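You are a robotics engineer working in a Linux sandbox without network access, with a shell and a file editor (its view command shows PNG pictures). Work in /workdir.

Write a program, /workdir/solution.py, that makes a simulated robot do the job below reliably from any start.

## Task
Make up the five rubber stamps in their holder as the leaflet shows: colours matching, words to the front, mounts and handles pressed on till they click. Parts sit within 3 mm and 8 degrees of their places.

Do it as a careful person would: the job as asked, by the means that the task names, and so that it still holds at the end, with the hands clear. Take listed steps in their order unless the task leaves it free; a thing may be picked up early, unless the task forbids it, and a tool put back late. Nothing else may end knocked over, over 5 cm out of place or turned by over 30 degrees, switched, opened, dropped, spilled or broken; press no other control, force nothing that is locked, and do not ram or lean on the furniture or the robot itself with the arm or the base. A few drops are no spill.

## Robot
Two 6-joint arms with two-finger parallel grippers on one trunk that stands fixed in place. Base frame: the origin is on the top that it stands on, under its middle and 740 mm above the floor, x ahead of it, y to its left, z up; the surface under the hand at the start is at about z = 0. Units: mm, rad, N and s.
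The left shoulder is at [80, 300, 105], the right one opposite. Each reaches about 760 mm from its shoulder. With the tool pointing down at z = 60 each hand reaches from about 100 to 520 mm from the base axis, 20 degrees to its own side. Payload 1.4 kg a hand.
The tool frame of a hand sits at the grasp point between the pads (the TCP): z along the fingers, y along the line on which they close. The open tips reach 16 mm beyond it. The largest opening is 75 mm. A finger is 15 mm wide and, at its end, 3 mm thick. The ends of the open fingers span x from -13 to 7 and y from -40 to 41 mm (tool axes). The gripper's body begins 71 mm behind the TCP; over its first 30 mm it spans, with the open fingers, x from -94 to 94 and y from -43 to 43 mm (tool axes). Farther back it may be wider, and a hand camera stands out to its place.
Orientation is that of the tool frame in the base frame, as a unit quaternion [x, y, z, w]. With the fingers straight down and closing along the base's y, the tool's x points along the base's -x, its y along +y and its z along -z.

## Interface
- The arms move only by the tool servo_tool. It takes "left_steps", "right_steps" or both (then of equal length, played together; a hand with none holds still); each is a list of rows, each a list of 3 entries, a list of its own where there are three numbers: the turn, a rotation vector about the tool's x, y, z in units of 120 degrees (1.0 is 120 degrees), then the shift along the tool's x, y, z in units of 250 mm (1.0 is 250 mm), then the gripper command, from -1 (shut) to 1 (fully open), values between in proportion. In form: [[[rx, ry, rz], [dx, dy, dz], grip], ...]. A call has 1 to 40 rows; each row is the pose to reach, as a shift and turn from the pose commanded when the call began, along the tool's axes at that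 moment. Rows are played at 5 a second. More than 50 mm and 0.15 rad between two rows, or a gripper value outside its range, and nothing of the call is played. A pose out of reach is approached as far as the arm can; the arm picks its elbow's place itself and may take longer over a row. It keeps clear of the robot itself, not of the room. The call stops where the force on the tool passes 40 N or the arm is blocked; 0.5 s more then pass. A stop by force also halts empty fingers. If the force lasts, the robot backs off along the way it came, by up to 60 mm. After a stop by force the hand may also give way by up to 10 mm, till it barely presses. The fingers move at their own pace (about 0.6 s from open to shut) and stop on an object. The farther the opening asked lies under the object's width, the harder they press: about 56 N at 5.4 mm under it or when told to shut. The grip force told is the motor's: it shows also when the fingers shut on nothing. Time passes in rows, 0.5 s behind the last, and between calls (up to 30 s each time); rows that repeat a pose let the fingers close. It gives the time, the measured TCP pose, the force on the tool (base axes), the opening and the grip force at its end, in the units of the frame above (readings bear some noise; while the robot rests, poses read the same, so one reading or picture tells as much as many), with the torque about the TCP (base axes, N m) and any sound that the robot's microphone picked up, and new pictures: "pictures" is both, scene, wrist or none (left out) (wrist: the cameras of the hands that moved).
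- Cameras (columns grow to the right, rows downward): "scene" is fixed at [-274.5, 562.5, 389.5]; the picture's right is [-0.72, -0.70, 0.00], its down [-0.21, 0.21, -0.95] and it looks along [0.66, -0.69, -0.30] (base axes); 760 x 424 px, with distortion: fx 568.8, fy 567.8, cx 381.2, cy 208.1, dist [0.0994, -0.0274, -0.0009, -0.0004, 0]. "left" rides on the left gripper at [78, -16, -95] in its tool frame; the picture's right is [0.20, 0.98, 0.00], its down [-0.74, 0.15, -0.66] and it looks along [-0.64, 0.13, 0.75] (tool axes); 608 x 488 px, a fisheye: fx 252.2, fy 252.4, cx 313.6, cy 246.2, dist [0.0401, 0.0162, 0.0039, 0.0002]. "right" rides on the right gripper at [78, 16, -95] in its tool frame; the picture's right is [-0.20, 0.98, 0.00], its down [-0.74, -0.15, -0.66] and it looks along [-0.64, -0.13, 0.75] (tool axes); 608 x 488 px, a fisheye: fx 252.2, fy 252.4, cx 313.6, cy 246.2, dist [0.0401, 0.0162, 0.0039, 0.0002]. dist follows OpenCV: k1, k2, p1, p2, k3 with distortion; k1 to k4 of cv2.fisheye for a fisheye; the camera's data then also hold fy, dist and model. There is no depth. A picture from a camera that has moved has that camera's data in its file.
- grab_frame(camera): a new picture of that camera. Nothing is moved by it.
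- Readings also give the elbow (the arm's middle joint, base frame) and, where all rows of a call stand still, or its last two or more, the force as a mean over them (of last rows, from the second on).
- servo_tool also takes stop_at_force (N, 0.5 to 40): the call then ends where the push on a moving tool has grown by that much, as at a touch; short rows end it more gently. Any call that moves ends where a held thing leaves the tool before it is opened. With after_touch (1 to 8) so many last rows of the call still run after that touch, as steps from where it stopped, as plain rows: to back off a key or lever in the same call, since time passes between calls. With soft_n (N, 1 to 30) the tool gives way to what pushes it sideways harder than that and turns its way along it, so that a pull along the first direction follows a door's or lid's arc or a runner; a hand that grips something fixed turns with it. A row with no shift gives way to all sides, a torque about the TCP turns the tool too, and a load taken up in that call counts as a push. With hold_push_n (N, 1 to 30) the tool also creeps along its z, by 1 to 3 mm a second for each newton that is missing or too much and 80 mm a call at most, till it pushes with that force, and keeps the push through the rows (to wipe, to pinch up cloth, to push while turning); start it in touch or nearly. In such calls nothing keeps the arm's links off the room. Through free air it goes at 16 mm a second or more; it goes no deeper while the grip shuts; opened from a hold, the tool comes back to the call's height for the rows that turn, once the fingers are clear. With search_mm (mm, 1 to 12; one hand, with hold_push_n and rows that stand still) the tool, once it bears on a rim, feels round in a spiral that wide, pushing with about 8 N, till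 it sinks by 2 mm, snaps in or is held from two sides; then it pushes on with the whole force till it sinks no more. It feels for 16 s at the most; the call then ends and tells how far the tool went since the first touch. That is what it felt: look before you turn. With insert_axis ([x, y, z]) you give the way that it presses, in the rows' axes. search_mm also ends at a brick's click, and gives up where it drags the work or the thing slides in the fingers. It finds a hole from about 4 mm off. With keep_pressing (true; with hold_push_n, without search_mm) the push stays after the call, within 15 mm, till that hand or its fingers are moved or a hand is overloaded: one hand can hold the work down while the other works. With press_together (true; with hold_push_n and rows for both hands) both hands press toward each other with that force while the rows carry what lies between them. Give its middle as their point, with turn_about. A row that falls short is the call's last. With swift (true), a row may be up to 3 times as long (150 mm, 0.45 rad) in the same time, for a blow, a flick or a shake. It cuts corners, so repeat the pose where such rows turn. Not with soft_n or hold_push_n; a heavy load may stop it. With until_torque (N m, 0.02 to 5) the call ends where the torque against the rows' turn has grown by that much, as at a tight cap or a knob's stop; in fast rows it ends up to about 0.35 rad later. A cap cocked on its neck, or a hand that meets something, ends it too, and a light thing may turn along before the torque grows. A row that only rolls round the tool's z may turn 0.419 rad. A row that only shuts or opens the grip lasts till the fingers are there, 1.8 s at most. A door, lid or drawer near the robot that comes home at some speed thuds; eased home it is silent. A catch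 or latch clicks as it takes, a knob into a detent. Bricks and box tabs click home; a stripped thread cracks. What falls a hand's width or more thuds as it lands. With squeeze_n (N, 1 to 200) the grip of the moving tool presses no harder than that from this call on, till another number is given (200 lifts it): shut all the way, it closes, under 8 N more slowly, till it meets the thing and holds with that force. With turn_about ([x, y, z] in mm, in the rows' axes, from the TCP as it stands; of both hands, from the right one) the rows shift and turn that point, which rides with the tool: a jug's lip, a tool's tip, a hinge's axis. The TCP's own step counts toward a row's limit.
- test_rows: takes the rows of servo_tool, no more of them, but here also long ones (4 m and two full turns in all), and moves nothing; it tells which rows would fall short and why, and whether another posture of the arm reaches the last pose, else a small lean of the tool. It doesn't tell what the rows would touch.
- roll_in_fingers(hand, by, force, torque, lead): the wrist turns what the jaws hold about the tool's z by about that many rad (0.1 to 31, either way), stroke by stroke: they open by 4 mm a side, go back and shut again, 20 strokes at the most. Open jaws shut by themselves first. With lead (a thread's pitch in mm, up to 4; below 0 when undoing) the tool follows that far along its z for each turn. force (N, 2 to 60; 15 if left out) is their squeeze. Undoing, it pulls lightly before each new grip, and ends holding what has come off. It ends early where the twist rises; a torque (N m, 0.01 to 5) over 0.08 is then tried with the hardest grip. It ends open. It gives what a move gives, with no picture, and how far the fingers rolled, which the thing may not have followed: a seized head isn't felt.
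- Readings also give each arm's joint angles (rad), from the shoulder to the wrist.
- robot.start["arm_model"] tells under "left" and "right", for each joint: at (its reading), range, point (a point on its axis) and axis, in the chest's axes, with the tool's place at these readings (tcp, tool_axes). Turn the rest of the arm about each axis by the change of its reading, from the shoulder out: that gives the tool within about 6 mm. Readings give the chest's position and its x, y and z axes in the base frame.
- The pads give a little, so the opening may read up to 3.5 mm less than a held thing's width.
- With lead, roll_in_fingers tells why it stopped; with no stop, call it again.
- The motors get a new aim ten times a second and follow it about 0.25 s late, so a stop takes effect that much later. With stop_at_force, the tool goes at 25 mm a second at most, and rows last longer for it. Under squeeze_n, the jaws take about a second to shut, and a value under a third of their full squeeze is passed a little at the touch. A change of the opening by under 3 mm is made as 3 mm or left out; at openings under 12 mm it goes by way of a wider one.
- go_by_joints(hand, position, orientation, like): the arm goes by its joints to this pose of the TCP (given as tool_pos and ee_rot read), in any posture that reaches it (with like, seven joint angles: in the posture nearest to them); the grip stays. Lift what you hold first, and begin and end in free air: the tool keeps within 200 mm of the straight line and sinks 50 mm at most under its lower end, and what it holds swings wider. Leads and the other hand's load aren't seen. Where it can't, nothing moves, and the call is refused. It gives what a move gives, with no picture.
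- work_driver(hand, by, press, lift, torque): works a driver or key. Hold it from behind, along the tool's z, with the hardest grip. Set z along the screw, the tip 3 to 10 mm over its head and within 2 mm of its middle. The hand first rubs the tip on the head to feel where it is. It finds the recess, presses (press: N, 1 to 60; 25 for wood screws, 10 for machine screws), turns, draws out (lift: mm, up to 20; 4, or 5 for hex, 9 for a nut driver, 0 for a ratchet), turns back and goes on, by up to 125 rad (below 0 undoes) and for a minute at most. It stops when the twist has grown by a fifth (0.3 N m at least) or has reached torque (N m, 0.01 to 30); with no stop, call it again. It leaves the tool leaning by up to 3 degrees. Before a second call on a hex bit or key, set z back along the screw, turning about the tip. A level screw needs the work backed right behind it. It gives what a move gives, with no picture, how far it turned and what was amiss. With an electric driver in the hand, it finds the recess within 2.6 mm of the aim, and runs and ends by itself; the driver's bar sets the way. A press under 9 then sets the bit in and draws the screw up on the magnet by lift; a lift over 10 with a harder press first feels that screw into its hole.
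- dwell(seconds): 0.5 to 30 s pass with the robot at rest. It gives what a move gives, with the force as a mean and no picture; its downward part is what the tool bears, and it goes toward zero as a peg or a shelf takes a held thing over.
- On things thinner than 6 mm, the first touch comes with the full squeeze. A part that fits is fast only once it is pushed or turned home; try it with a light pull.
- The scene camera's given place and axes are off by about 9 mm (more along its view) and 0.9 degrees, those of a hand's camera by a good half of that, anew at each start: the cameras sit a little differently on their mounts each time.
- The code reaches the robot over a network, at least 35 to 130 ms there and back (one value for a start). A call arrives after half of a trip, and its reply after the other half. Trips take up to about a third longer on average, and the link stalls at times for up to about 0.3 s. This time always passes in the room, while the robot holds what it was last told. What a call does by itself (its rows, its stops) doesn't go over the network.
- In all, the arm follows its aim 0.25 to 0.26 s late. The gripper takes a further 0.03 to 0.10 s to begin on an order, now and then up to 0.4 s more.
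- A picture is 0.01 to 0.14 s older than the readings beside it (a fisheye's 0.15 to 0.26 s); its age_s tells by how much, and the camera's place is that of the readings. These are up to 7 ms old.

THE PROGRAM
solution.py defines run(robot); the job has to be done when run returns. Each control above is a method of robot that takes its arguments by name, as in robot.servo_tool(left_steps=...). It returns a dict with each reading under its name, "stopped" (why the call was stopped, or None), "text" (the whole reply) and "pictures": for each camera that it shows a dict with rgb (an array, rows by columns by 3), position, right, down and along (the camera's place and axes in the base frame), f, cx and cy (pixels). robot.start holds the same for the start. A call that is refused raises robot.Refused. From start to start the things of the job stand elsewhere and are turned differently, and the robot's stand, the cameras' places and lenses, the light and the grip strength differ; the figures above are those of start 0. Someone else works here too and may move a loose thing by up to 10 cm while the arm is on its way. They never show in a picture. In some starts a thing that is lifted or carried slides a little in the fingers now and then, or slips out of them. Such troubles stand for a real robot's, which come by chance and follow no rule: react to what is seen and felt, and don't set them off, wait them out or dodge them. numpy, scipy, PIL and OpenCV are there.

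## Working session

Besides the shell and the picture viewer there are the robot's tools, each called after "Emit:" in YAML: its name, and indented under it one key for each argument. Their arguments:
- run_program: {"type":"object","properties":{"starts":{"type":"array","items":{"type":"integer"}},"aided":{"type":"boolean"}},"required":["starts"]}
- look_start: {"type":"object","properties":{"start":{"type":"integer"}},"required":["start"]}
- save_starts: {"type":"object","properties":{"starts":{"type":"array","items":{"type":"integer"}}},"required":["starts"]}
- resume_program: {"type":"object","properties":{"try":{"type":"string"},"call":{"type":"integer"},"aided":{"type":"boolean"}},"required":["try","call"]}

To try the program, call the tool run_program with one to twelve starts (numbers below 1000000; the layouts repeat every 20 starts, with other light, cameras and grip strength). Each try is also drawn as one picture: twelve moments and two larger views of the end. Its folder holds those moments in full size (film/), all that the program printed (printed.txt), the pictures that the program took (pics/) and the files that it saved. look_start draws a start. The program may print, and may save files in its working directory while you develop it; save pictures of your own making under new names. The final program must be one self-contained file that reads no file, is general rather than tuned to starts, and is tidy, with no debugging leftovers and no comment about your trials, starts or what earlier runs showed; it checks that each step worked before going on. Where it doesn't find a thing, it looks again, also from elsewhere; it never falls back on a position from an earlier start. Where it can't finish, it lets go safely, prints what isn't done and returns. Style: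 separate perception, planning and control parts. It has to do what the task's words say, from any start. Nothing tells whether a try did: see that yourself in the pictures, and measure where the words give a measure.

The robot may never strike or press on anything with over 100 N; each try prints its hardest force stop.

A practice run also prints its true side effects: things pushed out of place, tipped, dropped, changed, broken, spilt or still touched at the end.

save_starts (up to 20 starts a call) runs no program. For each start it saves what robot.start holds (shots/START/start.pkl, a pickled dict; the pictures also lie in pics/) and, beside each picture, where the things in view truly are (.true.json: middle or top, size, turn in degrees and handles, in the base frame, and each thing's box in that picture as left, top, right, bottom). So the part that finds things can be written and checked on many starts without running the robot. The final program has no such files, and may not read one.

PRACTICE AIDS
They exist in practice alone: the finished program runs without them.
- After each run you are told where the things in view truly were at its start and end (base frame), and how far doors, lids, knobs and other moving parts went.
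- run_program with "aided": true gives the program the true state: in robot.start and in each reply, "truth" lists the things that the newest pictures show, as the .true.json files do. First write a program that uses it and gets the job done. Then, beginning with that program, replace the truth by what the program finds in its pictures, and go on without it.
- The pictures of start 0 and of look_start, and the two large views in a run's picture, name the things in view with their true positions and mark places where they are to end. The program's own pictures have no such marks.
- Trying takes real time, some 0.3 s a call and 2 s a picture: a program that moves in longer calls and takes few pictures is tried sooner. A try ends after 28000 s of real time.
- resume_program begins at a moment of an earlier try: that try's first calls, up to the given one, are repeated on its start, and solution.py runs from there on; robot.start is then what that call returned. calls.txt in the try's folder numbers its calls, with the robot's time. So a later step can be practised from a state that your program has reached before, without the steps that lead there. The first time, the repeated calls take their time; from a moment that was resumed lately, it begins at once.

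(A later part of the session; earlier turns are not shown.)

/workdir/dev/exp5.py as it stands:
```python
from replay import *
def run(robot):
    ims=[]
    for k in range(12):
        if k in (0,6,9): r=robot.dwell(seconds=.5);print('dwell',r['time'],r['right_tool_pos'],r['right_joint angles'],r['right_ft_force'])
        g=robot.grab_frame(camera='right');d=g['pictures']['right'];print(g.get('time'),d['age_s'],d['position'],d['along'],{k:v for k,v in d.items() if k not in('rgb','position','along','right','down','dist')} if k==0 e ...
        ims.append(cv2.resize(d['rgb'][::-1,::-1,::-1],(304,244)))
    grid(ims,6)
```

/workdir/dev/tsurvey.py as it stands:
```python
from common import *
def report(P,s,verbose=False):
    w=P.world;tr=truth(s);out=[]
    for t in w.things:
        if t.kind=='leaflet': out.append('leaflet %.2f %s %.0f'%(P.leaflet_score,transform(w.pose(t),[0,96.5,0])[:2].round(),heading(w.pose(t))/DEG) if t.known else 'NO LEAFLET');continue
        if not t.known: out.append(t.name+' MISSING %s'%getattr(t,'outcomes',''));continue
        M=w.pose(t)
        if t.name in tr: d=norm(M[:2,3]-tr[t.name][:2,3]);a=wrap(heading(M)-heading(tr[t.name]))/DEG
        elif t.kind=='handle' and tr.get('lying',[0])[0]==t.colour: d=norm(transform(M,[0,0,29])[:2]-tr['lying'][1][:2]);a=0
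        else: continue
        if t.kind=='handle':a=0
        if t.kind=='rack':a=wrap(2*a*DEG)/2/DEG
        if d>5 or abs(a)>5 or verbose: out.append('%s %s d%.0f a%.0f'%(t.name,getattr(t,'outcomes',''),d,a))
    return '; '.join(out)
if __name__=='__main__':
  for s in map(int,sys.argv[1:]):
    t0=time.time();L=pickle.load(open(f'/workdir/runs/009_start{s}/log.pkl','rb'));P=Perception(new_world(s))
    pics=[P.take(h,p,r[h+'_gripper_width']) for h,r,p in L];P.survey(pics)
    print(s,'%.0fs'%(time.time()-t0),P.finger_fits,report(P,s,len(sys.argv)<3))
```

```bash
cd /workdir; cat solution.py; ls; ls runs | tail -5; wc -l src/*
```

```text
import sys; sys.path.insert(0,'/workdir/dev')
from exp5 import run
dev
lay.py
lay.txt
pics
plotlay.py
runs
shots
solution.py
src
src_v1
start0
015_start1
015_start8
016_start1
017_start1
018_start1
   126 src/a_geometry.py
   285 src/b_shapes.py
    79 src/c_kinematics.py
   204 src/d_world.py
   251 src/e_vision.py
   357 src/f_perception.py
   387 src/g_planning.py
   131 src/h_control.py
   319 src/i_job.py
  2139 total
```

```bash
cd /workdir; cat src/h_control.py src/i_job.py
```

```text
# ======================================================================================
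# Control: one arm
# ======================================================================================

ROW_TURN, ROW_SHIFT, MAX_ROWS = 120 * DEG, 250.0, 40
PRESS_FORCES = (18, 23, 27, 31)
JOINT_SLACK = np.array([0.6, 1.0, 0.9, 0.7, 0.5, 0.6]) * DEG


class Setback(Exception):
    """A step did not work out; it may be tried again in another way."""


def read_pose(reply, side):
    return make_pose(Rotation.from_quat(reply[f'{side}_ee_rot']).as_matrix(), reply[f'{side}_tool_pos'])


def line_between(start, end, step):
    way = to_twist(inv(start) @ end)
    count = int(max(norm(way[:3]) / step, norm(way[3:]) / 0.1)) + 1
    return start @ from_twist(way * np.linspace(0, 1, count + 1)[1:, None])


class Arm:
    """Moves one arm to true poses, as far as the world knows the arm's errors."""

    def __init__(self, robot, side, world):
        self.robot, self.side, self.world = robot, side, world
        self.opening, self.least_width, self.clicks = MAX_OPENING, None, 0
        self.read(robot.start)
        self.aim = self.reading

    def read(self, reply):
        self.reading = read_pose(reply, self.side)
        self.joints = inverse(self.side, self.reading)
        self.width = reply[f'{self.side}_gripper_width']
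        self.force = np.array(reply[f'{self.side}_ft_force'])
        self.clicks += bool(re.search(r'heard:.*(snap|click)', reply['text']))
        self.world.set_joints(self.side, self.joints)
        if self.least_width is not None and self.width < self.least_width:
            raise Setback('it slipped out of the fingers')

    def pose(self):
        return self.world.pose(self.side)

    def play(self, poses, bearing_on=False):
        """Run through poses, given as they are to read. Returns whether the call was stopped.

        What the arm falls short by is made up in the next move, unless it may be `bearing_on` something.
        """
        if len(poses) > MAX_ROWS:
            return self.play(poses[:MAX_ROWS], True) or self.play(poses[MAX_ROWS:], bearing_on)
        grip = 2 * self.opening / MAX_OPENING - 1
        rows = [[(twist[3:] / ROW_TURN).tolist(), (twist[:3] / ROW_SHIFT).tolist(), float(grip)]
                for twist in to_twist(inv(self.aim) @ np.array(poses))]
        try:
            reply = self.robot.servo_tool(**{f'{self.side}_steps': rows})
        except self.robot.Refused as refusal:
            raise Setback(f'a move was refused: {refusal}') from None
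        short = re.search(r'out of reach.*?row (\d+)', reply['text'])
        self.aim = poses[-1] if bearing_on and not (reply['stopped'] or short) else read_pose(reply, self.side)
        self.read(reply)
        if short:
            self.world.barred[self.side].append(inverse(self.side, poses[int(short[1]) - 1]))
            raise Setback('the arm does not get there')
        return bool(reply['stopped'])

    def swing(self, joints):
        """Go to these readings with all joints turning evenly."""
        while True:
            steps = np.linspace(self.joints, joints, 60)
            poses = forward(self.side, steps)
            change = to_twist(inv(poses[:-1]) @ poses[1:])
            count = int(59 * max(norm(change[:, :3], axis=1).max() / 36, norm(change[:, 3:], axis=1).max() / 0.12)) + 2
            if self.play(forward(self.side, np.linspace(self.joints, joints, count + 1)[1:26])):
                raise Setback('the arm met something on its way')
            if count <= 25:
                return

    def glide(self, pose, step=15.0):
        """Go straight to a true pose."""
        joints = self.world.joints_for(self.side, pose)
        if joint_room(joints) < 0.005:
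            raise Setback('a pose is out of reach')
        poses = line_between(self.aim, forward(self.side, joints), step)
        self.play([*poses, poses[-1]])

    def descend(self, pose, start, end, bearing_on=False):
        """Come straight down between two heights over a true pose.

        Every joint backs off first, so that friction and play always leave it on the same side.
        """
        heights = np.r_[start + 5, np.arange(start, end, -1.5), end, end]
        high, *path = self.world.joints_for(self.side, moved(pose, Z * heights[:, None]))
        if joint_room(np.array([high, *path])).min() < 0.005:
            raise Setback('a pose is out of reach')
        back = (high - path[0]) * (0, 1, 1, 1, 0, 0)
        back = np.where(back > 0, 1, -1) * np.maximum(np.abs(back), JOINT_SLACK)
        poses = forward(self.side, np.r_[path[0] + back * np.c_[[1, 1, 2 / 3, 1 / 3]], path])
        clear = moved(self.aim, Z * max(poses[0, 2, 3] - self.aim[2, 3], 0))
        self.play([*line_between(self.aim, clear, 6), *line_between(clear, poses[0], 15), *poses[1:]], bearing_on)

    def set_opening(self, opening):
        self.opening = min(opening, MAX_OPENING)
        self.play([self.aim] * 2, bearing_on=True)

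    def press(self, point):
        """Push straight down at a point, harder and harder until something clicks, then ease off.

        The joints are springs: each is aimed beyond its place by as much as its share of the load asks.
        """
        rest, force = inverse(self.side, self.aim), 0
        give = load_torques(self.world.true_frames(self.side, self.joints), point[None])[0] / JOINT_STIFFNESS
        for harder in PRESS_FORCES:
            forces, force = np.r_[np.arange(force + 4, harder, 4), harder, harder, harder], harder
            if self.play(forward(self.side, rest + give * forces[:, None]), bearing_on=True):
                return
            if self.clicks:
                break
        self.play(forward(self.side, rest + give * np.c_[[2 * force / 3, force / 3, 0, -1, -1]]), bearing_on=True)

    def snapshot(self):
        """A picture from the wrist, once the arm has come to rest."""
        for _ in range(6):
            before = self.reading
            self.read(self.robot.dwell(seconds=0.5))
            if norm(self.reading[:3, 3] - before[:3, 3]) < 0.28:
                break
        return self.robot.grab_frame(camera=self.side)['pictures'][self.side]


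# ======================================================================================
# Control: the job
# ======================================================================================

KINDS = ('die', 'mount', 'handle')
# Views over the table: bearing, radius, height and lean of the tool.
SURVEY = {
    'left': [(5, 170, 195, 22), (-30, 170, 195, 22), (-65, 170, 195, 22), (-100, 170, 195, 22), (-135, 170, 195, 22),
             (-60, 190, 260, 38), (10, 190, 260, 38)],
    'right': [(-60, 220, 195, 22), (-28, 220, 195, 22), (4, 220, 195, 22), (36, 220, 195, 22), (68, 220, 195, 22),
              (0, 240, 260, 38)],
}
# For each round of tries at a seat: how far off the opening may be, and the number of tries.
SEARCH_ROUNDS = ((0.5, 6), (0.9, 9), (1.4, 14))


class Job:
    def __init__(self, robot):
        self.world = World(make_things(), {side: inverse(side, read_pose(robot.start, side)) for side in SIDES})
        self.perception, self.planner = Perception(self.world), Planner(self.world)
        self.arms = {side: Arm(robot, side, self.world) for side in SIDES}
        self.holder, self.rack, self.parts = self.perception.holder, self.perception.rack, self.perception.parts
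        self.done = set()
        for side, arm in self.arms.items():
            self.perception.take(side, robot.start['pictures'][side], arm.width)

    # ---- getting about ----

    def refresh(self):
        """Return from older pictures to the arms as they stand now."""
        for side, arm in self.arms.items():
            self.world.set_joints(side, arm.joints)

    def swing(self, arm, joints):
        self.refresh()
        route = self.planner.route(arm.side, joints, arm.width) if joint_room(joints) > 0.01 else None
        if route is None:
            raise Setback('there is no clear path')
        for joints in route:
            arm.swing(joints)

    def park(self, arm):
        if np.abs(arm.joints - parked_joints(arm.side)).max() > 0.1:
            self.swing(arm, parked_joints(arm.side))

    def travel(self, arm, pose):
        self.park(self.arms[other_side(arm.side)])
        self.swing(arm, self.world.joints_for(arm.side, pose))

    def draw_in(self):
        """Before anything is known of the table, bring both hands in towards their bases."""
        for side, arm in self.arms.items():
            height = max(arm.reading[2, 3], 140)
            arm.swing(inverse(side, polar_pose(side, arm.joints[0] / DEG, PARKED[side][1] + 20, height, 20)))

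    # ---- looking ----

    def look(self, arm):
        return self.perception.take(arm.side, arm.snapshot(), arm.width)

    def survey(self, offset=0):
        """Look over the whole table with both wrists for whatever is not known."""
        pictures = []
        for side, arm in self.arms.items():
            self.park(self.arms[other_side(side)])
            for bearing, *rest in SURVEY[side]:
                with suppress(Setback):
                    self.swing(arm, inverse(side, polar_pose(side, bearing + offset, *rest)))
                    pictures.append(self.look(arm))
        self.perception.survey(pictures)
        self.refresh()

    def view(self, spot, leave_out, tried):
        """Take a close picture of a spot from a side not yet tried."""
        choice = self.planner.viewpoint(spot, leave_out, tried)
        if choice is None:
            raise Setback('there is no place to look from')
        arm = self.arms[choice[0]]
        self.travel(arm, choice[1])
        tried.append(self.world.camera_frame(arm.side).pose[:3, 3])
        return self.look(arm)

    def locate(self, thing):
        """Make sure of where a loose thing lies, looking from more and more places."""
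        tried = []
        for attempt in range(6):
            if attempt == 3:
                self.world.forget(thing)
            if not thing.known:
                self.survey(-12 * attempt % 30 - 15)
                continue
            picture = self.view(self.world.middle(thing), self.world.with_riders(thing), tried)
            if self.perception.confirm(thing, picture):
                return
        raise Setback('it is not to be found')

    # ---- taking and setting down ----

    def pick(self, part):
        """Take a part; returns the transfer that it is held for."""
        for _ in range(4):
            if not part.sure:
                self.locate(part)
            transfer, planned_for = self.planner.transfer(part), self.world.pose(part)
            if transfer is None:
                part.sure = False
                raise Setback('no hand can take it')
            arm = self.arms[transfer.side]
            self.travel(arm, approach(planned_for @ transfer.hold, PICK_RISE)[0])
            self.world.unsettle(part, NUDGE * (part.parent is None))
            if self.perception.confirm(part, self.look(arm)):
                change = to_twist(inv(planned_for) @ self.world.pose(part))
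                if norm(change[:3]) < 8 and norm(change[3:]) < 8 * DEG:
                    self.grip(arm, part, transfer.hold, transfer.width)
                    self.lift(arm, PICK_RISE)
                    return transfer
        raise Setback('it is not where it was seen')

    def grip(self, arm, part, hold, width):
        """From hovering over a part, go down round it and shut the fingers."""
        def tool():
            return self.world.pose(part) @ hold

        arm.opening = min(width + PICK_GAP, MAX_OPENING)
        arm.glide(moved(tool(), Z * (PICK_RISE + 4)))
        arm.descend(tool(), PICK_RISE + 2, PICK_RISE - 2)
        if self.perception.follow_all(self.look(arm), [part])[part] < 0:
            part.sure = False
            raise Setback('it has moved')
        arm.descend(tool(), PICK_RISE + 2, 0, bearing_on=True)
        if arm.pose()[2, 3] - tool()[2, 3] > 2.5:
            part.sure = False
            raise Setback('the fingers did not get round it')
        arm.set_opening(0)
        if not -4 < arm.width - width < 2:
            part.sure = False
            raise Setback('the fingers did not close on it as they should')
        self.world.hand_over(part, arm.side)
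        self.world.unsettle(part, GRIP_PLAY)
        self.perception.centre_in_hand(part, hold)
        arm.least_width = arm.width - 6

    def lift(self, arm, rise):
        hover, above, _ = approach(arm.pose(), rise)
        arm.glide(above, 4)
        arm.glide(hover)

    def let_go(self, arm, part, onto, pose, rise):
        """Open the fingers on a part that rests in a pose, and draw them clear."""
        arm.least_width = None
        self.world.put(part, onto, pose, spread((4, 4, 0.1), (0.1, 0.1, 3)) if onto is None else spread(0.7, 1.5))
        arm.set_opening(arm.width + 1 + RELEASE_GAP)
        self.lift(arm, rise)
        arm.set_opening(MAX_OPENING)

    def check_hold(self, arm, part, onto=None, creep=CREEP):
        """See how a part sits in the fingers now, and where the thing under it is."""
        picture = self.look(arm)
        if self.perception.follow_held(picture, part, creep) < 0:
            raise Setback('it sits askew in the fingers')
        self.world.unsettle(self.holder, NUDGE)
        if self.perception.follow_all(picture, [self.holder], [part])[self.holder] <= 0 and onto is not None:
            self.holder.sure = False
            raise Setback('the holder is not where it was')

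    def set_down(self, arm, part, goal):
        """Put the part in the hand on the table."""
        def tool():
            return goal @ inv(self.world.local_pose(part))

        self.travel(arm, approach(tool(), PICK_RISE)[0])
        with suppress(Setback):
            self.check_hold(arm, part)
        arm.glide(moved(tool(), Z * PICK_RISE))
        arm.descend(tool(), 10, 6)
        arm.descend(tool(), 10, -1.5, bearing_on=True)
        self.let_go(arm, part, None, settled(part, self.world.pose(part), resting_poses(part.kind, part.colour)), PICK_RISE)

    # ---- seating ----

    def seat(self, arm, part, onto, goal):
        """Lower the part in the hand into its pocket, onto its peg or into its hole, by light touches."""
        depth = SEAT_DEPTH[part.kind]

        def tool(spot=(0, 0)):
            return self.world.pose(onto) @ goal @ shift(*spot) @ inv(self.world.local_pose(part))

        def touch(spot):
            arm.descend(tool(spot), depth + 3, -1.5, bearing_on=True)
            return (inv(self.world.pose(onto) @ goal) @ self.world.pose(part))[:3, 3]

        self.travel(arm, approach(tool(), depth + 10)[0])
        self.check_hold(arm, part, onto)
        arm.glide(moved(tool(), Z * (depth + 10)))
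        for number, (doubt, tries) in enumerate(SEARCH_ROUNDS):
            for _ in range(2):
                arm.descend(tool(), depth + 7, depth + 3)
            self.check_hold(arm, part, onto, CREEP * (1 + 50 * number))
            search, drift, deep = Search(doubt), np.zeros(2), depth - 2.7
            if part.kind == 'die':
                deep = min(touch((1.6, 1.6))[2] - 1.7, 2.8)
            for count in range(tries):
                spot = search.best()
                reached = touch(spot - drift)
                if reached[2] < deep:
                    return
                deep = max(deep, reached[2] - 3.5)
                search.rule_out(reached[:2])
                drift += (reached[:2] - spot) / (count + 2)
        raise Setback('it does not go in')

    def check_seated(self, arm, part):
        """Look whether a part sits in its place, from elsewhere if need be."""
        onto, seat = self.planner.seat_of(part)
        picture, tried = self.look(arm), []
        while not self.perception.is_seated(picture, part, seat):
            if len(tried) == 2:
                return False
            picture = self.view(self.world.middle(part), [part], tried)
        return True

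    def press_again(self, part):
        """Take a seated part anew from above and press it."""
        onto, seat = self.planner.seat_of(part)
        grasp = self.planner.in_place(part)
        if grasp is None:
            raise Setback('no hand can press it')
        arm = self.arms[grasp.side]
        self.travel(arm, approach(self.world.pose(part) @ grasp.hold, PICK_RISE)[0])
        self.perception.follow_all(self.look(arm))
        arm.clicks = 0
        self.grip(arm, part, grasp.hold, grasp.width)
        self.finish_part(arm, part, onto, self.world.local_pose_in(part, onto))

    def finish_part(self, arm, part, onto, goal):
        """Press a seated part home, let go of it and check it."""
        if part.kind != 'die':
            arm.press(self.world.middle(part))
        clicked = part.kind == 'die' or arm.clicks > 0
        self.let_go(arm, part, onto, goal, SEAT_DEPTH[part.kind] + 10)
        if not self.check_seated(arm, part):
            self.lose(part)
            raise Setback('it is not in its place')
        if clicked:
            self.done.add(part)

    def advance(self, part):
        """Take the next step with a part."""
        if not self.holder.sure:
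            self.locate(self.holder)
        if part.parent is self.planner.seat_of(part)[0]:
            return self.press_again(part)
        transfer = self.pick(part)
        arm = self.arms[transfer.side]
        if transfer.onto is None:
            return self.set_down(arm, part, transfer.goal)
        arm.clicks = 0
        self.seat(arm, part, transfer.onto, transfer.goal)
        self.finish_part(arm, part, transfer.onto, transfer.goal)

    # ---- when something goes wrong ----

    def lose(self, part):
        """A part has fallen near where it was last; it may lie any way up."""
        spot = self.world.middle(part) * (1, 1, 0)
        self.world.put(part, None, shift(*spot) @ resting_poses(part.kind, part.colour)[0], ON_TABLE)
        part.sure, part.tumbled = False, True

    def recover(self, part):
        """Leave both hands empty, open and clear of things."""
        for arm in self.arms.values():
            if part.parent == arm.side and arm.width > arm.least_width:
                with suppress(Setback):
                    self.rise_clear(arm)
                    goal = self.planner.out_of_hand(part, arm.width)
                    if goal is not None:
                        self.set_down(arm, part, goal)
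            if part.parent == arm.side:
                self.lose(part)
            arm.least_width = None
            if arm.opening < MAX_OPENING:
                arm.set_opening(max(arm.opening, arm.width + RELEASE_GAP))
                self.rise_clear(arm)
                arm.set_opening(MAX_OPENING)

    def rise_clear(self, arm):
        with suppress(Setback):
            self.lift(arm, PICK_RISE)

    def install(self, part):
        setbacks = 0
        for _ in range(10):
            if part in self.done or setbacks == 4:
                return
            try:
                self.advance(part)
            except Setback as setback:
                print(f'{part.name}: {setback}')
                setbacks += 1
                self.recover(part)

    def run(self):
        self.draw_in()
        self.survey()
        for kind in KINDS:
            for _ in range(2):
                for part in self.parts:
                    below = self.planner.seat_of(part)[0]
                    if part.kind == kind and (below is self.holder or below in self.done):
                        self.install(part)
        for arm in self.arms.values():
            with suppress(Setback):
                self.park(arm)
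        missing = [part.name for part in self.parts if part not in self.done]
        print('Not done: ' + ', '.join(missing) if missing else 'All five stamps are made up.')


def run(robot):
    Job(robot).run()
```

```bash
cd /workdir; cat src/g_planning.py; cat dev/devrun.py dev/brief.py dev/ed.py
```

```text
# ======================================================================================
# Planning
# ======================================================================================

# Spheres as x, y, z and radius: round the links in their own frames, and round the robot's post.
LINK_SPHERES = {2: np.array([(0, 0, 0, 48), (55, 0, 55, 48), (120, 0, 60, 38), (180, 0, 60, 38)]),
                3: np.array([(5, 0, 5, 50), (35, 0, -45, 42), (72, 0, -70, 46)]), 4: np.array([(0, 0, 0, 52)])}
UPPER_ARM_SPHERES = np.array([(0, 0, z, 46) for z in range(0, 264, 55)])
POST_SPHERES = np.array([(0, 0, z, 60) for z in (0, 20, 40)] + [(0, 0, 75, 52), (0, 0, 105, 44)]
                        + [(-0.42 * rise, 0, 105 + rise, 32) for rise in range(30, 480, 30)])
FINGER_TIPS = np.array([(-7.3, 0, 16.6), (7.3, 0, 16.6)])
TIP_HEIGHT = 4.8
SEAT_DEPTH = {'die': POCKET_DEPTH, 'mount': DIE_PEG, 'handle': HANDLE_PEG}
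PICK_RISE, HOVER = 14.0, 25.0
PICK_GAP, RELEASE_GAP = 14.0, 8.0
TRAVEL_FLOOR, TRAVEL_MARGIN = 18.0, 14.0
STAGING_COST = 4.0
ARM_COST = {'left': 1.5, 'right': 0.0}
PARKED = {'left': (5, 170, 195, 22), 'right': (-28, 220, 195, 22)}

# Grasps of a part: tool poses in the part's frame, the widths between the fingers, and how awkward they are.
Grasps = namedtuple('Grasps', 'hold width cost')
# A move of a part to a pose in the frame of `onto`, which is None for the table.
Transfer = namedtuple('Transfer', 'side hold width onto goal cost')


def other_side(side):
    return SIDES[side == SIDES[0]]


def polar_pose(side, bearing, radius, height, lean):
    """The tool pointing down and leaning outward, at a bearing in degrees from the arm's base."""
    return (shift(*ARM_BASE[side][:2]) @ turn(Z, np.multiply(bearing, DEG)) @ shift(radius, 0, height)
            @ turn(Y, -np.multiply(lean, DEG)) @ DOWN)


def parked_joints(side):
    return inverse(side, polar_pose(side, *PARKED[side]))


def lean_cost(tool):
    return (np.arccos(np.clip(-tool[..., 2, 2], -1, 1)) / (20 * DEG)) ** 2


def approach(tool, rise):
    """The poses on the way to a tool pose: hovering, straight above it, and there."""
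    above = moved(tool, Z * rise)
    return np.stack([above @ shift(z=-HOVER), above, tool])


def hand_spheres(side):
    """Spheres round a shut hand in the tool's frame, and how each moves along y as the fingers open."""
    finger = []
    for z in (14.5, 8, 0, -10, -22, -35, -48, -60, -72):
        back = np.interp(z, (-72, -40, 13.4), (-80, -53.5, -7.25))
        thickness = np.interp(z, (-55, -46, -12.2, 15), (25, 21.5, 7.5, 2.6))
        finger += [(7.3, 0, z, 0), (7.3, thickness, z, 0), (back / 2, thickness / 2 + 1.3, z, 0), (back, 1.3, z, 0)]
    camera_y = camera_mount(side)[1, 3]
    body = [(x, y, -86, 15) for x in (-80, -55, -30, -8) for y in (-31, 0, 31)]
    body += [(84, camera_y, -104, 27), (50, camera_y, -108, 20), (15, 0, -112, 22), (-44, 0, -115, 36)]
    spheres = np.r_[finger, np.multiply(finger, (1, -1, 1, 1)), body]
    return spheres, np.repeat([0.5, -0.5, 0], (len(finger), len(finger), len(body)))


def body_spheres(side, frames):
    """Spheres round the robot's post, both bases and one arm whose links have these frames."""
    hand = hand_spheres(side)[0]
    pieces = [(1, UPPER_ARM_SPHERES), *LINK_SPHERES.items(), (6, hand[hand[:, 3] > 0]), (6, np.array([(-10, 0, -25, 55)]))]
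    return np.concatenate([POST_SPHERES, [(*ARM_BASE[base][:2], z, 50) for base in SIDES for z in (20, 60, 100)]]
                          + [np.c_[transform(frames[i], spheres[:, :3]), spheres[:, 3] + 12] for i, spheres in pieces])


def corner_points(shape):
    steps = np.array(np.meshgrid((-1, 0, 1), (-1, 0, 1), (-1, 1))).reshape(3, -1).T
    return np.concatenate([transform(box, steps * half) for box, half in shape.boxes])


class Clearance:
    """How far one arm, with what it carries, stays from everything else; the other arm is taken as parked."""

    def __init__(self, world, side, leave_out=(), other_joints=None):
        self.world, self.side = world, side
        load = [thing for thing in world.things if thing.known and thing.parent == side and thing not in leave_out]
        self.boxes = world.boxes([*leave_out, *load])
        self.hand, self.opens = hand_spheres(side)
        for thing in load:
            points = transform(world.local_pose(thing), corner_points(thing.shape))
            self.hand, self.opens = np.r_[self.hand, np.c_[points, 0 * points[:, 0]]], np.r_[self.opens, 0 * points[:, 0]]
        other = other_side(side)
        joints = parked_joints(other) if other_joints is None else other_joints
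        self.true_body, self.read_body = (body_spheres(other, frames(other, joints)) for frames in (world.true_frames, link_frames))

    def at(self, joints, opening):
        """For each row of readings, the distance to things and the height of the lowest point.

        The robot keeps clear of itself by its readings, so that distance is reckoned both ways.
        """
        hand = self.hand[:, :3] + Y * (self.opens * np.reshape(opening, (-1, 1)))[..., None]
        radii = np.concatenate([self.hand[:, 3]] + [spheres[:, 3] for spheres in LINK_SPHERES.values()])
        gaps = []
        for frames, body in ((link_frames(self.side, joints), self.read_body), (self.world.true_frames(self.side, joints), self.true_body)):
            points = np.concatenate([transform(frames[6], hand)] + [transform(frames[i], s[:, :3]) for i, s in LINK_SPHERES.items()], 1)
            gaps.append((cdist(points.reshape(-1, 3), body[:, :3]) - body[:, 3]).min(1).reshape(points.shape[:2]))
        gap = (np.min(gaps + [self.near(points[:, radii == 0], points[:, radii > 0], radii)], axis=0) - radii).min(1)
        for barred in self.world.barred[self.side]:
            gap = np.minimum(gap, 100 * norm((joints - barred) * (1, 1, 1, 0.5, 0.5, 0.2), axis=1) - 20)
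        return gap, (points[..., 2] - radii).min(1)

    def near(self, fine, coarse, radii):
        """Distances to the boxes, leaving out those that are far from all the points."""
        distances = np.zeros((len(fine), len(radii)))
        for points, columns, reach in ((fine, radii == 0, 30), (coarse, radii > 0, 80)):
            low, high = points.min((0, 1)) - reach, points.max((0, 1)) + reach
            close = [(box, half) for box, half in self.boxes
                     if (np.abs(box[:3, 3] - (low + high) / 2) < np.abs(box[:3, :3]) @ half + (high - low) / 2).all()]
            distances[:, columns] = Boxes(close).distance(points)
        return distances


def grasps_of(part, pose):
    """The ways to take a part that has this pose, with the fingers coming from above."""
    axes, upright = pose[:3, :3].T, pose[2, 2] > 0.9
    if part.kind == 'handle':
        middle, half, floor = transform(pose, KNOB_MIDDLE), np.zeros(3), None
        across = turn(axes[2], np.arange(0, 180, 15) * DEG)[:, :3, :3] @ axes[0] if upright else [unit(np.cross(Z, axes[2]))]
        closings = [(axis, KNOB_WIDTH) for axis in across]
    else:
        box, half = part.shape.boxes[0]
        middle = transform(pose, box[:3, 3])
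        floor = middle[2] - np.abs(axes[:, 2]) @ half
        closings = [(axis, 2 * size) for axis, size in zip(axes, half) if abs(axis[2]) < 0.6]
    found = []
    for (axis, width), sign in product(closings, (-1, 1)):
        along = unit(np.cross(sign * axis, -Z))
        straight = make_pose(np.c_[along, sign * axis, np.cross(along, sign * axis)])
        length, tall = np.abs(axes @ along) @ half, np.abs(axes[:, 2]) @ half
        leans = (0, 7, 14, 22, 30, 37, 44, -10, -20, -30, -37, -44)
        offsets = (0,) if floor is None else (0, -0.35, 0.35, -0.7, 0.7)
        skews = (0, -18, 18) if floor is not None and upright else (0,)
        heights = (TIP_HEIGHT,) if upright or floor is None else (TIP_HEIGHT, max(tall - 3, TIP_HEIGHT))
        for lean, offset, skew_by, height in product(leans, offsets, skews, heights):
            if skew_by and lean < 30:
                continue
            tool = (make_pose(position=middle + along * offset * length) @ turn(Z, skew_by * DEG) @ straight
                    @ turn(Y, -lean * DEG) @ shift(z=-7 if floor is None else -11))
            lowest = transform(tool, FINGER_TIPS)[:, 2].min()
            tool[2, 3] += max(TIP_HEIGHT - lowest, 0) if floor is None else floor + height - lowest
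            cost = (offset * length / 7) ** 2 + 12 * bool(skew_by) + 20 * axis[2] ** 2
            found.append((inv(pose) @ tool, width, cost))
    return Grasps(*map(np.array, zip(*found)))


class Search:
    """Where to try next for an opening that may lie a little off where it is seen."""

    STEP, CAPTURE, SCATTER = 0.2, 0.75, 0.6
    SPOTS = np.moveaxis(np.mgrid[-22:23, -22:23], 0, -1) * STEP

    def __init__(self, doubt):
        self.belief = (1 + (norm(self.SPOTS, axis=-1) / doubt) ** 2 / 4) ** -3

    def best(self):
        return self.SPOTS.reshape(-1, 2)[cv2.GaussianBlur(self.belief, (0, 0), self.SCATTER / self.STEP).argmax()]

    def rule_out(self, spot):
        self.belief *= 1 - 0.9 / (1 + (norm(self.SPOTS - spot, axis=-1) / self.CAPTURE) ** 6)


class Planner:
    """Chooses grasps, places and paths in the world as it is known."""

    def __init__(self, world):
        self.world = world
        self.holder = world.things[0]

    def seat_of(self, part):
        """What a part belongs on, and its pose there."""
        if part.kind == 'die':
            return self.holder, shift(POCKET_X[part.colour], 0, HOLDER_SIZE[2] - POCKET_DEPTH)
        kind, height = ('die', DIE_HEIGHT) if part.kind == 'mount' else ('mount', MOUNT_HEIGHT - HANDLE_PEG)
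        return next(thing for thing in self.world.things if (thing.kind, thing.colour) == (kind, part.colour)), shift(z=height)

    def seat_goals(self, part):
        """The same, with every way that the part may be turned there."""
        onto, seat = self.seat_of(part)
        return onto, seat @ turn(Z, np.arange(0, 360, 15 if part.kind == 'handle' else 360) * DEG)

    # ---- how well an arm gets to a pose ----

    def reach_cost(self, side, tool, rise):
        """The cost of nearing the joints' limits and of leaning, which weighs more at a seat."""
        room = joint_room(self.world.joints_for(side, approach(tool, rise))).min(0)
        cost = (np.maximum(0.25 - room, 0) / 0.09) ** 2 + lean_cost(tool) * (1 if rise == PICK_RISE else 3)
        return np.where(room > 0.04, cost, np.inf)

    def crowding_cost(self, clearance, tool, rise, opening):
        """For tool poses in reach, the cost of coming close to things on the way there."""
        cost = np.zeros(len(tool))
        for poses, width in zip(approach(tool, rise), (MAX_OPENING, opening, opening)):
            gap, height = clearance.at(self.world.joints_for(clearance.side, poses), np.minimum(width, MAX_OPENING))
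            cost = np.maximum(cost, np.where((gap > 2) & (height > 3), (np.maximum(8 - gap, 0) / 2.5) ** 2, np.inf))
        return cost

    def pick_costs(self, side, part, pose, grasps):
        tools = pose @ grasps.hold
        cost = grasps.cost + self.reach_cost(side, tools, PICK_RISE)
        ok = np.isfinite(cost)
        if ok.any():
            cost[ok] += self.crowding_cost(Clearance(self.world, side, [part]), tools[ok], PICK_RISE, grasps.width[ok] + PICK_GAP)
        return cost

    def place_cost(self, clearance, part, onto, goal, hold, width):
        """The cost of putting a part down with one grasp."""
        tool, rise = (self.world.pose(onto) @ goal @ hold)[None], self.rise(part, onto)
        cost = self.reach_cost(clearance.side, tool, rise)[0]
        if np.isfinite(cost):
            lift = 0 if onto is None else 8
            cost += self.crowding_cost(clearance, moved(tool, Z * lift), rise - lift, width + RELEASE_GAP)[0]
            tips = transform(goal @ hold, FINGER_TIPS)[:, 2].min() - goal[2, 3]
            cost += np.inf if onto is self.holder and tips < 3.5 else 0
        return cost

    @staticmethod
    def rise(part, onto):
        return PICK_RISE if onto is None else SEAT_DEPTH[part.kind] + 10

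    # ---- moving a part ----

    def cheapest(self, part, grasps, costs, onto, goals, goal_costs):
        """The best pair of a grasp and a goal; `costs` holds those of the grasps for each arm."""
        best = None
        for side, cost in costs.items():
            own, cost = select(grasps, np.isfinite(cost)), cost[np.isfinite(cost)]
            own, cost = select(own, np.argsort(cost)[:300]), np.sort(cost)[:300]
            if not len(cost) or not len(goals):
                continue
            clearance, base = Clearance(self.world, side, [part]), cost + goal_costs[:, None]
            total = base + self.reach_cost(side, (self.world.pose(onto) @ goals)[:, None] @ own.hold, self.rise(part, onto))
            for _ in range(200):
                i, k = np.unravel_index(total.argmin(), total.shape)
                if total[i, k] >= (best.cost if best else np.inf):
                    break
                total[i, k] = np.inf
                full = base[i, k] + self.place_cost(clearance, part, onto, goals[i], own.hold[k], own.width[k])
                if full < (best.cost if best else np.inf):
                    best = Transfer(side, own.hold[k], own.width[k], onto, goals[i], full)
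        return best

    def to_seat(self, part, grasps, costs):
        onto, goals = self.seat_goals(part)
        return self.cheapest(part, grasps, {side: cost + grasps.cost for side, cost in costs.items()}, onto, goals, np.zeros(len(goals)))

    def free_places(self, part):
        """Level poses on bare table, within the outline of the arms' bases and the things on it, and their costs."""
        others = [thing for thing in self.world.things if thing.known and thing is not part]
        corners = [self.world.pose(thing)[:2, 3] for thing in others] + [base[:2] for base in ARM_BASE.values()]
        spots = np.array([(x, y, 0.0) for x in range(130, 480, 28) for y in range(-560, 300, 28)])
        room = Boxes(self.world.boxes([part])).distance(spots + 10 * Z)
        keep = (Delaunay(corners).find_simplex(spots[:, :2]) >= 0) & (room > 48)
        costs = (np.maximum(80 - room, 0) / 20) ** 2 + sum(norm(spots - self.world.middle(thing), axis=1) for thing in (part, self.holder)) / 400
        best = np.flatnonzero(keep)[np.argsort(costs[keep])[:60]]
        places = make_pose(position=spots[best])[:, None] @ turn(Z, np.arange(0, 360, 30) * DEG)
        return places.reshape(-1, 4, 4), np.repeat(costs[best], 12) + STAGING_COST

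    def to_table(self, part, grasps, costs):
        """The best place to set a part down so that it can be taken to its seat from there."""
        (places, cost), here = self.free_places(part), self.world.pose(part)
        if not len(places):
            return None
        usual, *others = resting_poses(part.kind, part.colour)
        best = self.cheapest(part, grasps, costs, None, places @ usual, cost + self.onward_costs(part, places @ usual))
        for rest in others if not best and here[2, 2] < 0.5 else ():
            if abs(rest[2, 2]) < 0.1 and rest[2, :3] @ here[2, :3] < 0.9:
                turned = self.cheapest(part, grasps, costs, None, places @ rest, cost + 60 + rest[2, 3])
                best = min(filter(None, (best, turned)), key=lambda transfer: transfer.cost, default=None)
        return best

    def out_of_hand(self, part, width):
        """A place to leave the part in the hand: lying as usual if that can be, else as it hangs."""
        hold, (places, cost) = inv(self.world.local_pose(part)), self.free_places(part)
        grasps, costs = Grasps(hold[None], np.array([width]), np.zeros(1)), {part.parent: np.zeros(1)}
        points = np.r_[corner_points(part.shape), transform(hold, FINGER_TIPS + 1.5 * Z)]
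        for pose in (resting_poses(part.kind, part.colour)[0], self.world.pose(part)):
            pose = moved(pose, -transform(pose, centre_of(part.shape)))
            goals = places @ moved(pose, -Z * transform(pose, points)[:, 2].min())
            best = self.cheapest(part, grasps, costs, None, goals, cost)
            if best:
                return best.goal
        return None

    def onward_costs(self, part, poses):
        """Roughly what it will cost to take a part from each of these poses to its seat."""
        grasps = grasps_of(part, resting_poses(part.kind, part.colour)[0])
        onto, goals = self.seat_goals(part)
        costs = np.full(len(poses), 60.0)
        for side in SIDES:
            tools = (self.world.pose(onto) @ goals)[:, None] @ grasps.hold
            there = 2 * grasps.cost + self.reach_cost(side, tools, self.rise(part, onto)).min(0) + ARM_COST[side]
            best = np.argsort(there)[:16]
            costs = np.minimum(costs, (there[best] + self.reach_cost(side, poses[:, None] @ grasps.hold[best], PICK_RISE)).min(1))
        return costs

    def transfer(self, part):
        """The next move for a part that lies somewhere: to its seat, or to a better place first."""
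        pose = self.world.pose(part)
        grasps = grasps_of(part, pose)
        costs = {side: self.pick_costs(side, part, pose, grasps) + ARM_COST[side] for side in SIDES}
        direct = self.to_seat(part, grasps, costs)
        if direct and direct.cost < STAGING_COST + 2:
            return direct
        return min(filter(None, (direct, self.to_table(part, grasps, costs))), key=lambda transfer: transfer.cost, default=None)

    def in_place(self, part):
        """The best grasp to press on a part where it is, or None."""
        pose = self.world.pose(part)
        grasps = grasps_of(part, pose)
        costs = {side: self.pick_costs(side, part, pose, grasps) + 2 * (grasps.cost + lean_cost(pose @ grasps.hold)) for side in SIDES}
        side = min(SIDES, key=lambda side: costs[side].min() + ARM_COST[side])
        best = costs[side].argmin()
        return Transfer(side, *select(grasps, best)[:2], None, None, costs[side][best]) if np.isfinite(costs[side][best]) else None

    # ---- moving an empty hand ----

    def viewpoint(self, spot, leave_out, tried):
        """An arm and a tool pose for a close, open look at a spot, away from the eyes already tried."""
        blockers, options = Boxes(self.world.boxes(leave_out)), []
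        around = spot + np.array([(0, 0, 0), (18, 0, 0), (-18, 0, 0), (0, 18, 0), (0, -18, 0)])
        for side in SIDES:
            bearing = np.arctan2(*(spot - ARM_BASE[side])[1::-1])
            swing, lean, distance = (grid.ravel() for grid in np.meshgrid((0, -35, 35, -70, 70), (0, 14, 28, 40), (175, 215, 270, 340)))
            turns = turn(Z, bearing + swing * DEG) @ turn(Y, -lean * DEG) @ DOWN
            eyes = spot - distance[:, None] * (turns[:, :3, :3] @ unit(np.array([-0.36, 0, 0.93])))
            tools = make_pose(position=eyes) @ turns @ shift(*-camera_mount(side)[:3, 3])
            joints = self.world.joints_for(side, tools)
            ok = joint_room(joints) > 0.08
            if ok.any():
                gap, height = Clearance(self.world, side).at(joints[ok], MAX_OPENING)
                ok[ok] = (gap > 18) & (height > 40)
            for i in np.flatnonzero(ok):
                cost = distance[i] + 1.5 * lean[i] + 0.3 * abs(swing[i]) + 20 * (side == 'left') + 300 * blockers.hide(eyes[i], around).mean()
                options.append((cost + sum(max(0, 300 - 2.5 * norm(eyes[i] - eye)) for eye in tried), side, tools[i]))
        return min(options, key=lambda option: option[0])[1:] if options else None

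    def route(self, side, goal, opening):
        """Readings of the joints that lead to the goal by straight moves with room to spare, or None."""
        ends = np.array([self.world.joints[side], goal])
        raised = []
        for joints in (*ends, ends.mean(0)):
            tool, outward = self.world.true_frames(side, joints)[-1], turn(Z, joints[0])[:3, 0]
            for rise, inward, lean in product((15, 35, 60, 95), (0, 45), (0, 15)):
                turned = turn(np.cross(outward, Z), lean * DEG) @ tool
                raised.append(make_pose(turned[:3, :3], tool[:3, 3] + Z * rise - outward * inward))
        bearing, radius, height = (grid.ravel() for grid in np.meshgrid(np.arange(-140, 141, 20), (200, 310), (130, 190)))
        ring = inverse(side, polar_pose(side, bearing, radius, height, 20))
        ring[:, 5] = ends[:, 5].mean()
        vias = np.r_[self.world.joints_for(side, np.array(raised)), ring]
        vias = vias[joint_room(vias) > 0.05]
        clearance = Clearance(self.world, side, (), self.world.joints[other_side(side)])

        def spare(joints):
            gap, lowest = clearance.at(joints, opening)
            return np.minimum(gap, lowest - TRAVEL_FLOOR)

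        def is_clear(start, end):
            joints = np.linspace(start, end, int(np.abs(end - start).sum() / 0.035) + 2)
            away = cdist(forward(side, joints)[:, :3, 3], places[:2])
            return (spare(joints) > np.minimum((at_ends - 1 + 0.1 * away).min(1), TRAVEL_MARGIN)).all()

        nodes = np.r_[ends, vias[spare(vias) > TRAVEL_MARGIN]]
        places, at_ends = forward(side, nodes)[:, :3, 3], spare(ends)
        lengths, checked = cdist(places, places) + 40 * cdist(nodes, nodes) + 30, set()
        while True:
            before = dijkstra(lengths, indices=1, return_predecessors=True)[1]
            if before[0] < 0:
                return None
            path = [0]
            while path[-1] != 1:
                path.append(before[path[-1]])
            for a, b in zip(path, path[1:]):
                if (a, b) not in checked and not is_clear(nodes[a], nodes[b]):
                    lengths[a, b] = lengths[b, a] = np.inf
                    break
                checked.add((a, b))
            else:
                return nodes[path[1:]]


"""Runs S.Job with logging: log.txt (steps), looks.pkl (pictures + world before each), vNNN.jpg."""
from common import *
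import traceback,inspect
from tsurvey import report
CALLS=True
def run(robot):
    start=int(os.getcwd().split('start')[-1].split('_')[0]);f=open('log.txt','w');lk=open('looks.pkl','wb');T0=time.time();n=[0,0];last=[None]
    def log(*a): print(*a,file=f,flush=True)
    S.LOG=log
    class Spy:
        start=robot.start;Refused=robot.Refused
        def __getattr__(s,k):
            def call(**a):
                r=getattr(robot,k)(**a);n[1]+=1;Spy.last=r
                extra=[l for l in r['text'].split('\n') if l and not l.startswith(('left_','right_','right joints','left joints','chest','time','head pan','picture','stops so far'))] if k!='grab_frame' else []
                if extra or r.get('stopped'): log('   call',n[1],k,r.get('stopped'),[e[:110] for e in extra if e not in str(r.get('stopped'))])
                return r
            return call
    def flush():
        if last[0] is None: return
        i,p,tag=last[0];last[0]=None;fs={t:x for t,x in p.fits.items() if x}
        cv2.imwrite('v%03d.jpg'%i,draw(p,fs.values()),[1,80])
        if tag!='survey': log('  look',i,p.side[0],tag,' '.join('%s:%d/%d'%(''.join(w[0] for w in t.name.split()).upper() if not t.colour else t.kind[0]+t.colour[0],x.matched,x.seen) for t,x in fs.items()))
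    class J(Job):
        def look(s,arm):
            flush();d=arm.snapshot();w=s.world;sv=w.save();nm=lambda p:p.name if isinstance(p,Thing) else p
            fr=inspect.stack()[1:4];tag=fr[0].function if fr[0].function not in('view','check_hold') else fr[0].function+'<'+fr[1].function
            pickle.dump(dict(i=n[0],call=n[1],tag=tag,side=arm.side,data={k:(cv2.imencode('.png',v)[1] if k=='rgb' else v) for k,v in d.items()},width=arm.width,state=sv[0],cov=sv[1].astype('f4'),joints=sv[2],ff=dict(s.perception.finger_fits),part=getattr(s,'cur',None),
                things=[dict(parent=nm(t.parent),anchor=t.anchor,sure=t.sure,tumbled=t.tumbled) for t in w.things]),lk);lk.flush()
            p=s.perception.take(arm.side,d,arm.width);last[0]=(n[0],p,tag);n[0]+=1;return p
        def survey(s,*a):
            super().survey(*a);flush();log('survey',report(s.perception,start),[(h,(s.world.error((h,'joints'))/DEG).round(1).tolist()) for h in SIDES],s.perception.finger_fits)
        def advance(s,part):
            flush();s.cur=part.name;log('==',part.name,'call',n[1],'t %.0f real %.0f'%(Spy.last.get('time',0),time.time()-T0));s.ctx=None
            try: return super().advance(part)
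            except Setback as e: flush();log('  !! SETBACK',part.name,e);raise
        def grip(s,arm,part,hold,width):
            flush();P=s.world.pose(part)@hold;log('  grip',arm.side,P[:3,3].round(),'lean %.0f'%np.degrees(np.arccos(-P[2,2])),'w',width,'hold',hold[:3,3].round(1),'room %.2f'%joint_room(s.world.joints_for(arm.side,P)))
            super().grip(arm,part,hold,width);flush();s.h=hold;log('  gripped',arm.width,'inhand',s.inh(part))
        def inh(s,part): return (to_twist(s.h@s.world.local_pose(part))/[1,1,1,DEG,DEG,DEG]).round(1)
        def rel(s):
            arm,part,onto,goal=s.ctx;return (to_twist(inv(s.world.pose(onto)@goal)@s.world.pose(part))/[1,1,1,DEG,DEG,DEG]).round(1)
        def check_hold(s,arm,part,onto=None,*a):
            b=s.rel() if s.ctx else ''
            try: super().check_hold(arm,part,onto,*a)
            finally: flush();log('    before',b,'after',s.rel() if s.ctx else '','inhand',s.inh(part),'w',arm.width)
        def seat(s,arm,part,onto,goal):
            s.ctx=(arm,part,onto,goal);super().seat(arm,part,onto,goal);log('  seated',s.rel())
        def let_go(s,arm,part,onto,pose,rise):
            log('  let_go',onto and onto.name,s.world.pose(part)[:3,3].round(1),'clicks',arm.clicks);s.ctx=None;super().let_go(arm,part,onto,pose,rise)
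        def check_seated(s,arm,part):
            r=super().check_seated(arm,part);flush();log('  check',r,(to_twist(inv(s.planner.seat_of(part)[1])@s.world.local_pose(part))/[1,1,1,DEG,DEG,DEG]).round(1));return r
    job=J(Spy());job.ctx=None
    for arm in job.arms.values():
        def wrap_(arm=arm,play=arm.play):
            def p(poses,bearing_on=False):
                r=play(poses,bearing_on)
                if CALLS and bearing_on and job.ctx and job.ctx[1].parent==arm.side: log('     ',n[1],job.rel(),'F',arm.force,'STOP' if r else '')
                return r
            arm.play=p
        wrap_()
    try: job.run()
    except BaseException: log(traceback.format_exc());raise
    finally: flush();log('END real %.0f calls %d looks %d'%(time.time()-T0,n[1],n[0]));print('real %.0f calls %d looks %d'%(time.time()-T0,n[1],n[0]))
import sys,re
for run in sys.argv[1:]:
    print('#',run);cur=None
    def out():
        if cur: print(cur['h'],cur.get('g',''),'pecks',cur['p'],'z',' '.join(cur['z'][-7:]),cur.get('c',''),cur.get('s',''))
    for l in open(f'/workdir/runs/{run}/log.txt'):
        l=l.rstrip()
        if l.startswith('=='): out();w=l.split();cur=dict(h='%s %s r%s'%(w[1],w[2],w[-1]),p=0,z=[],ph=0)
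        elif l.startswith('survey'): out();cur=cur and dict(h='  ..',p=0,z=[],ph=0);print(l[:330])
        elif l.startswith('END'): out();cur=None;print(l)
        elif not cur: continue
        elif l.startswith('  grip '): cur['g']=l.split()[1][0]+' '+re.search(r'lean \d+',l)[0]
        elif re.match(r' +\d+ \[',l) and not cur['ph']: cur['p']+=1;cur['z'].append(l.split('[')[1].split()[2])
        elif l.startswith('  seated'): cur['ph']=1
        elif l.startswith('  let_go None'): cur['c']='staged'
        elif l.startswith('  check'): cur['c']=re.sub(' +',' ',l[8:])
        elif 'SETBACK' in l: cur['s']='!! '+' '.join(l.split()[4:])
def edit(p,*pairs):
    p=p if p.startswith('/') else '/workdir/src/'+p.replace('.py','')+'.py';s=open(p).read()
    for a,b in pairs:
        assert s.count(a)==1,(p,a,s.count(a))
        s=s.replace(a,b)
    open(p,'w').write(s)
def between(p,a,b,new):
    p=p if p.startswith('/') else '/workdir/src/'+p.replace('.py','')+'.py';s=open(p).read()
    assert s.count(a)==1,(a,s.count(a));i=s.index(a);j=s.index(b,i)
    open(p,'w').write(s[:i]+new+s[j:])
```

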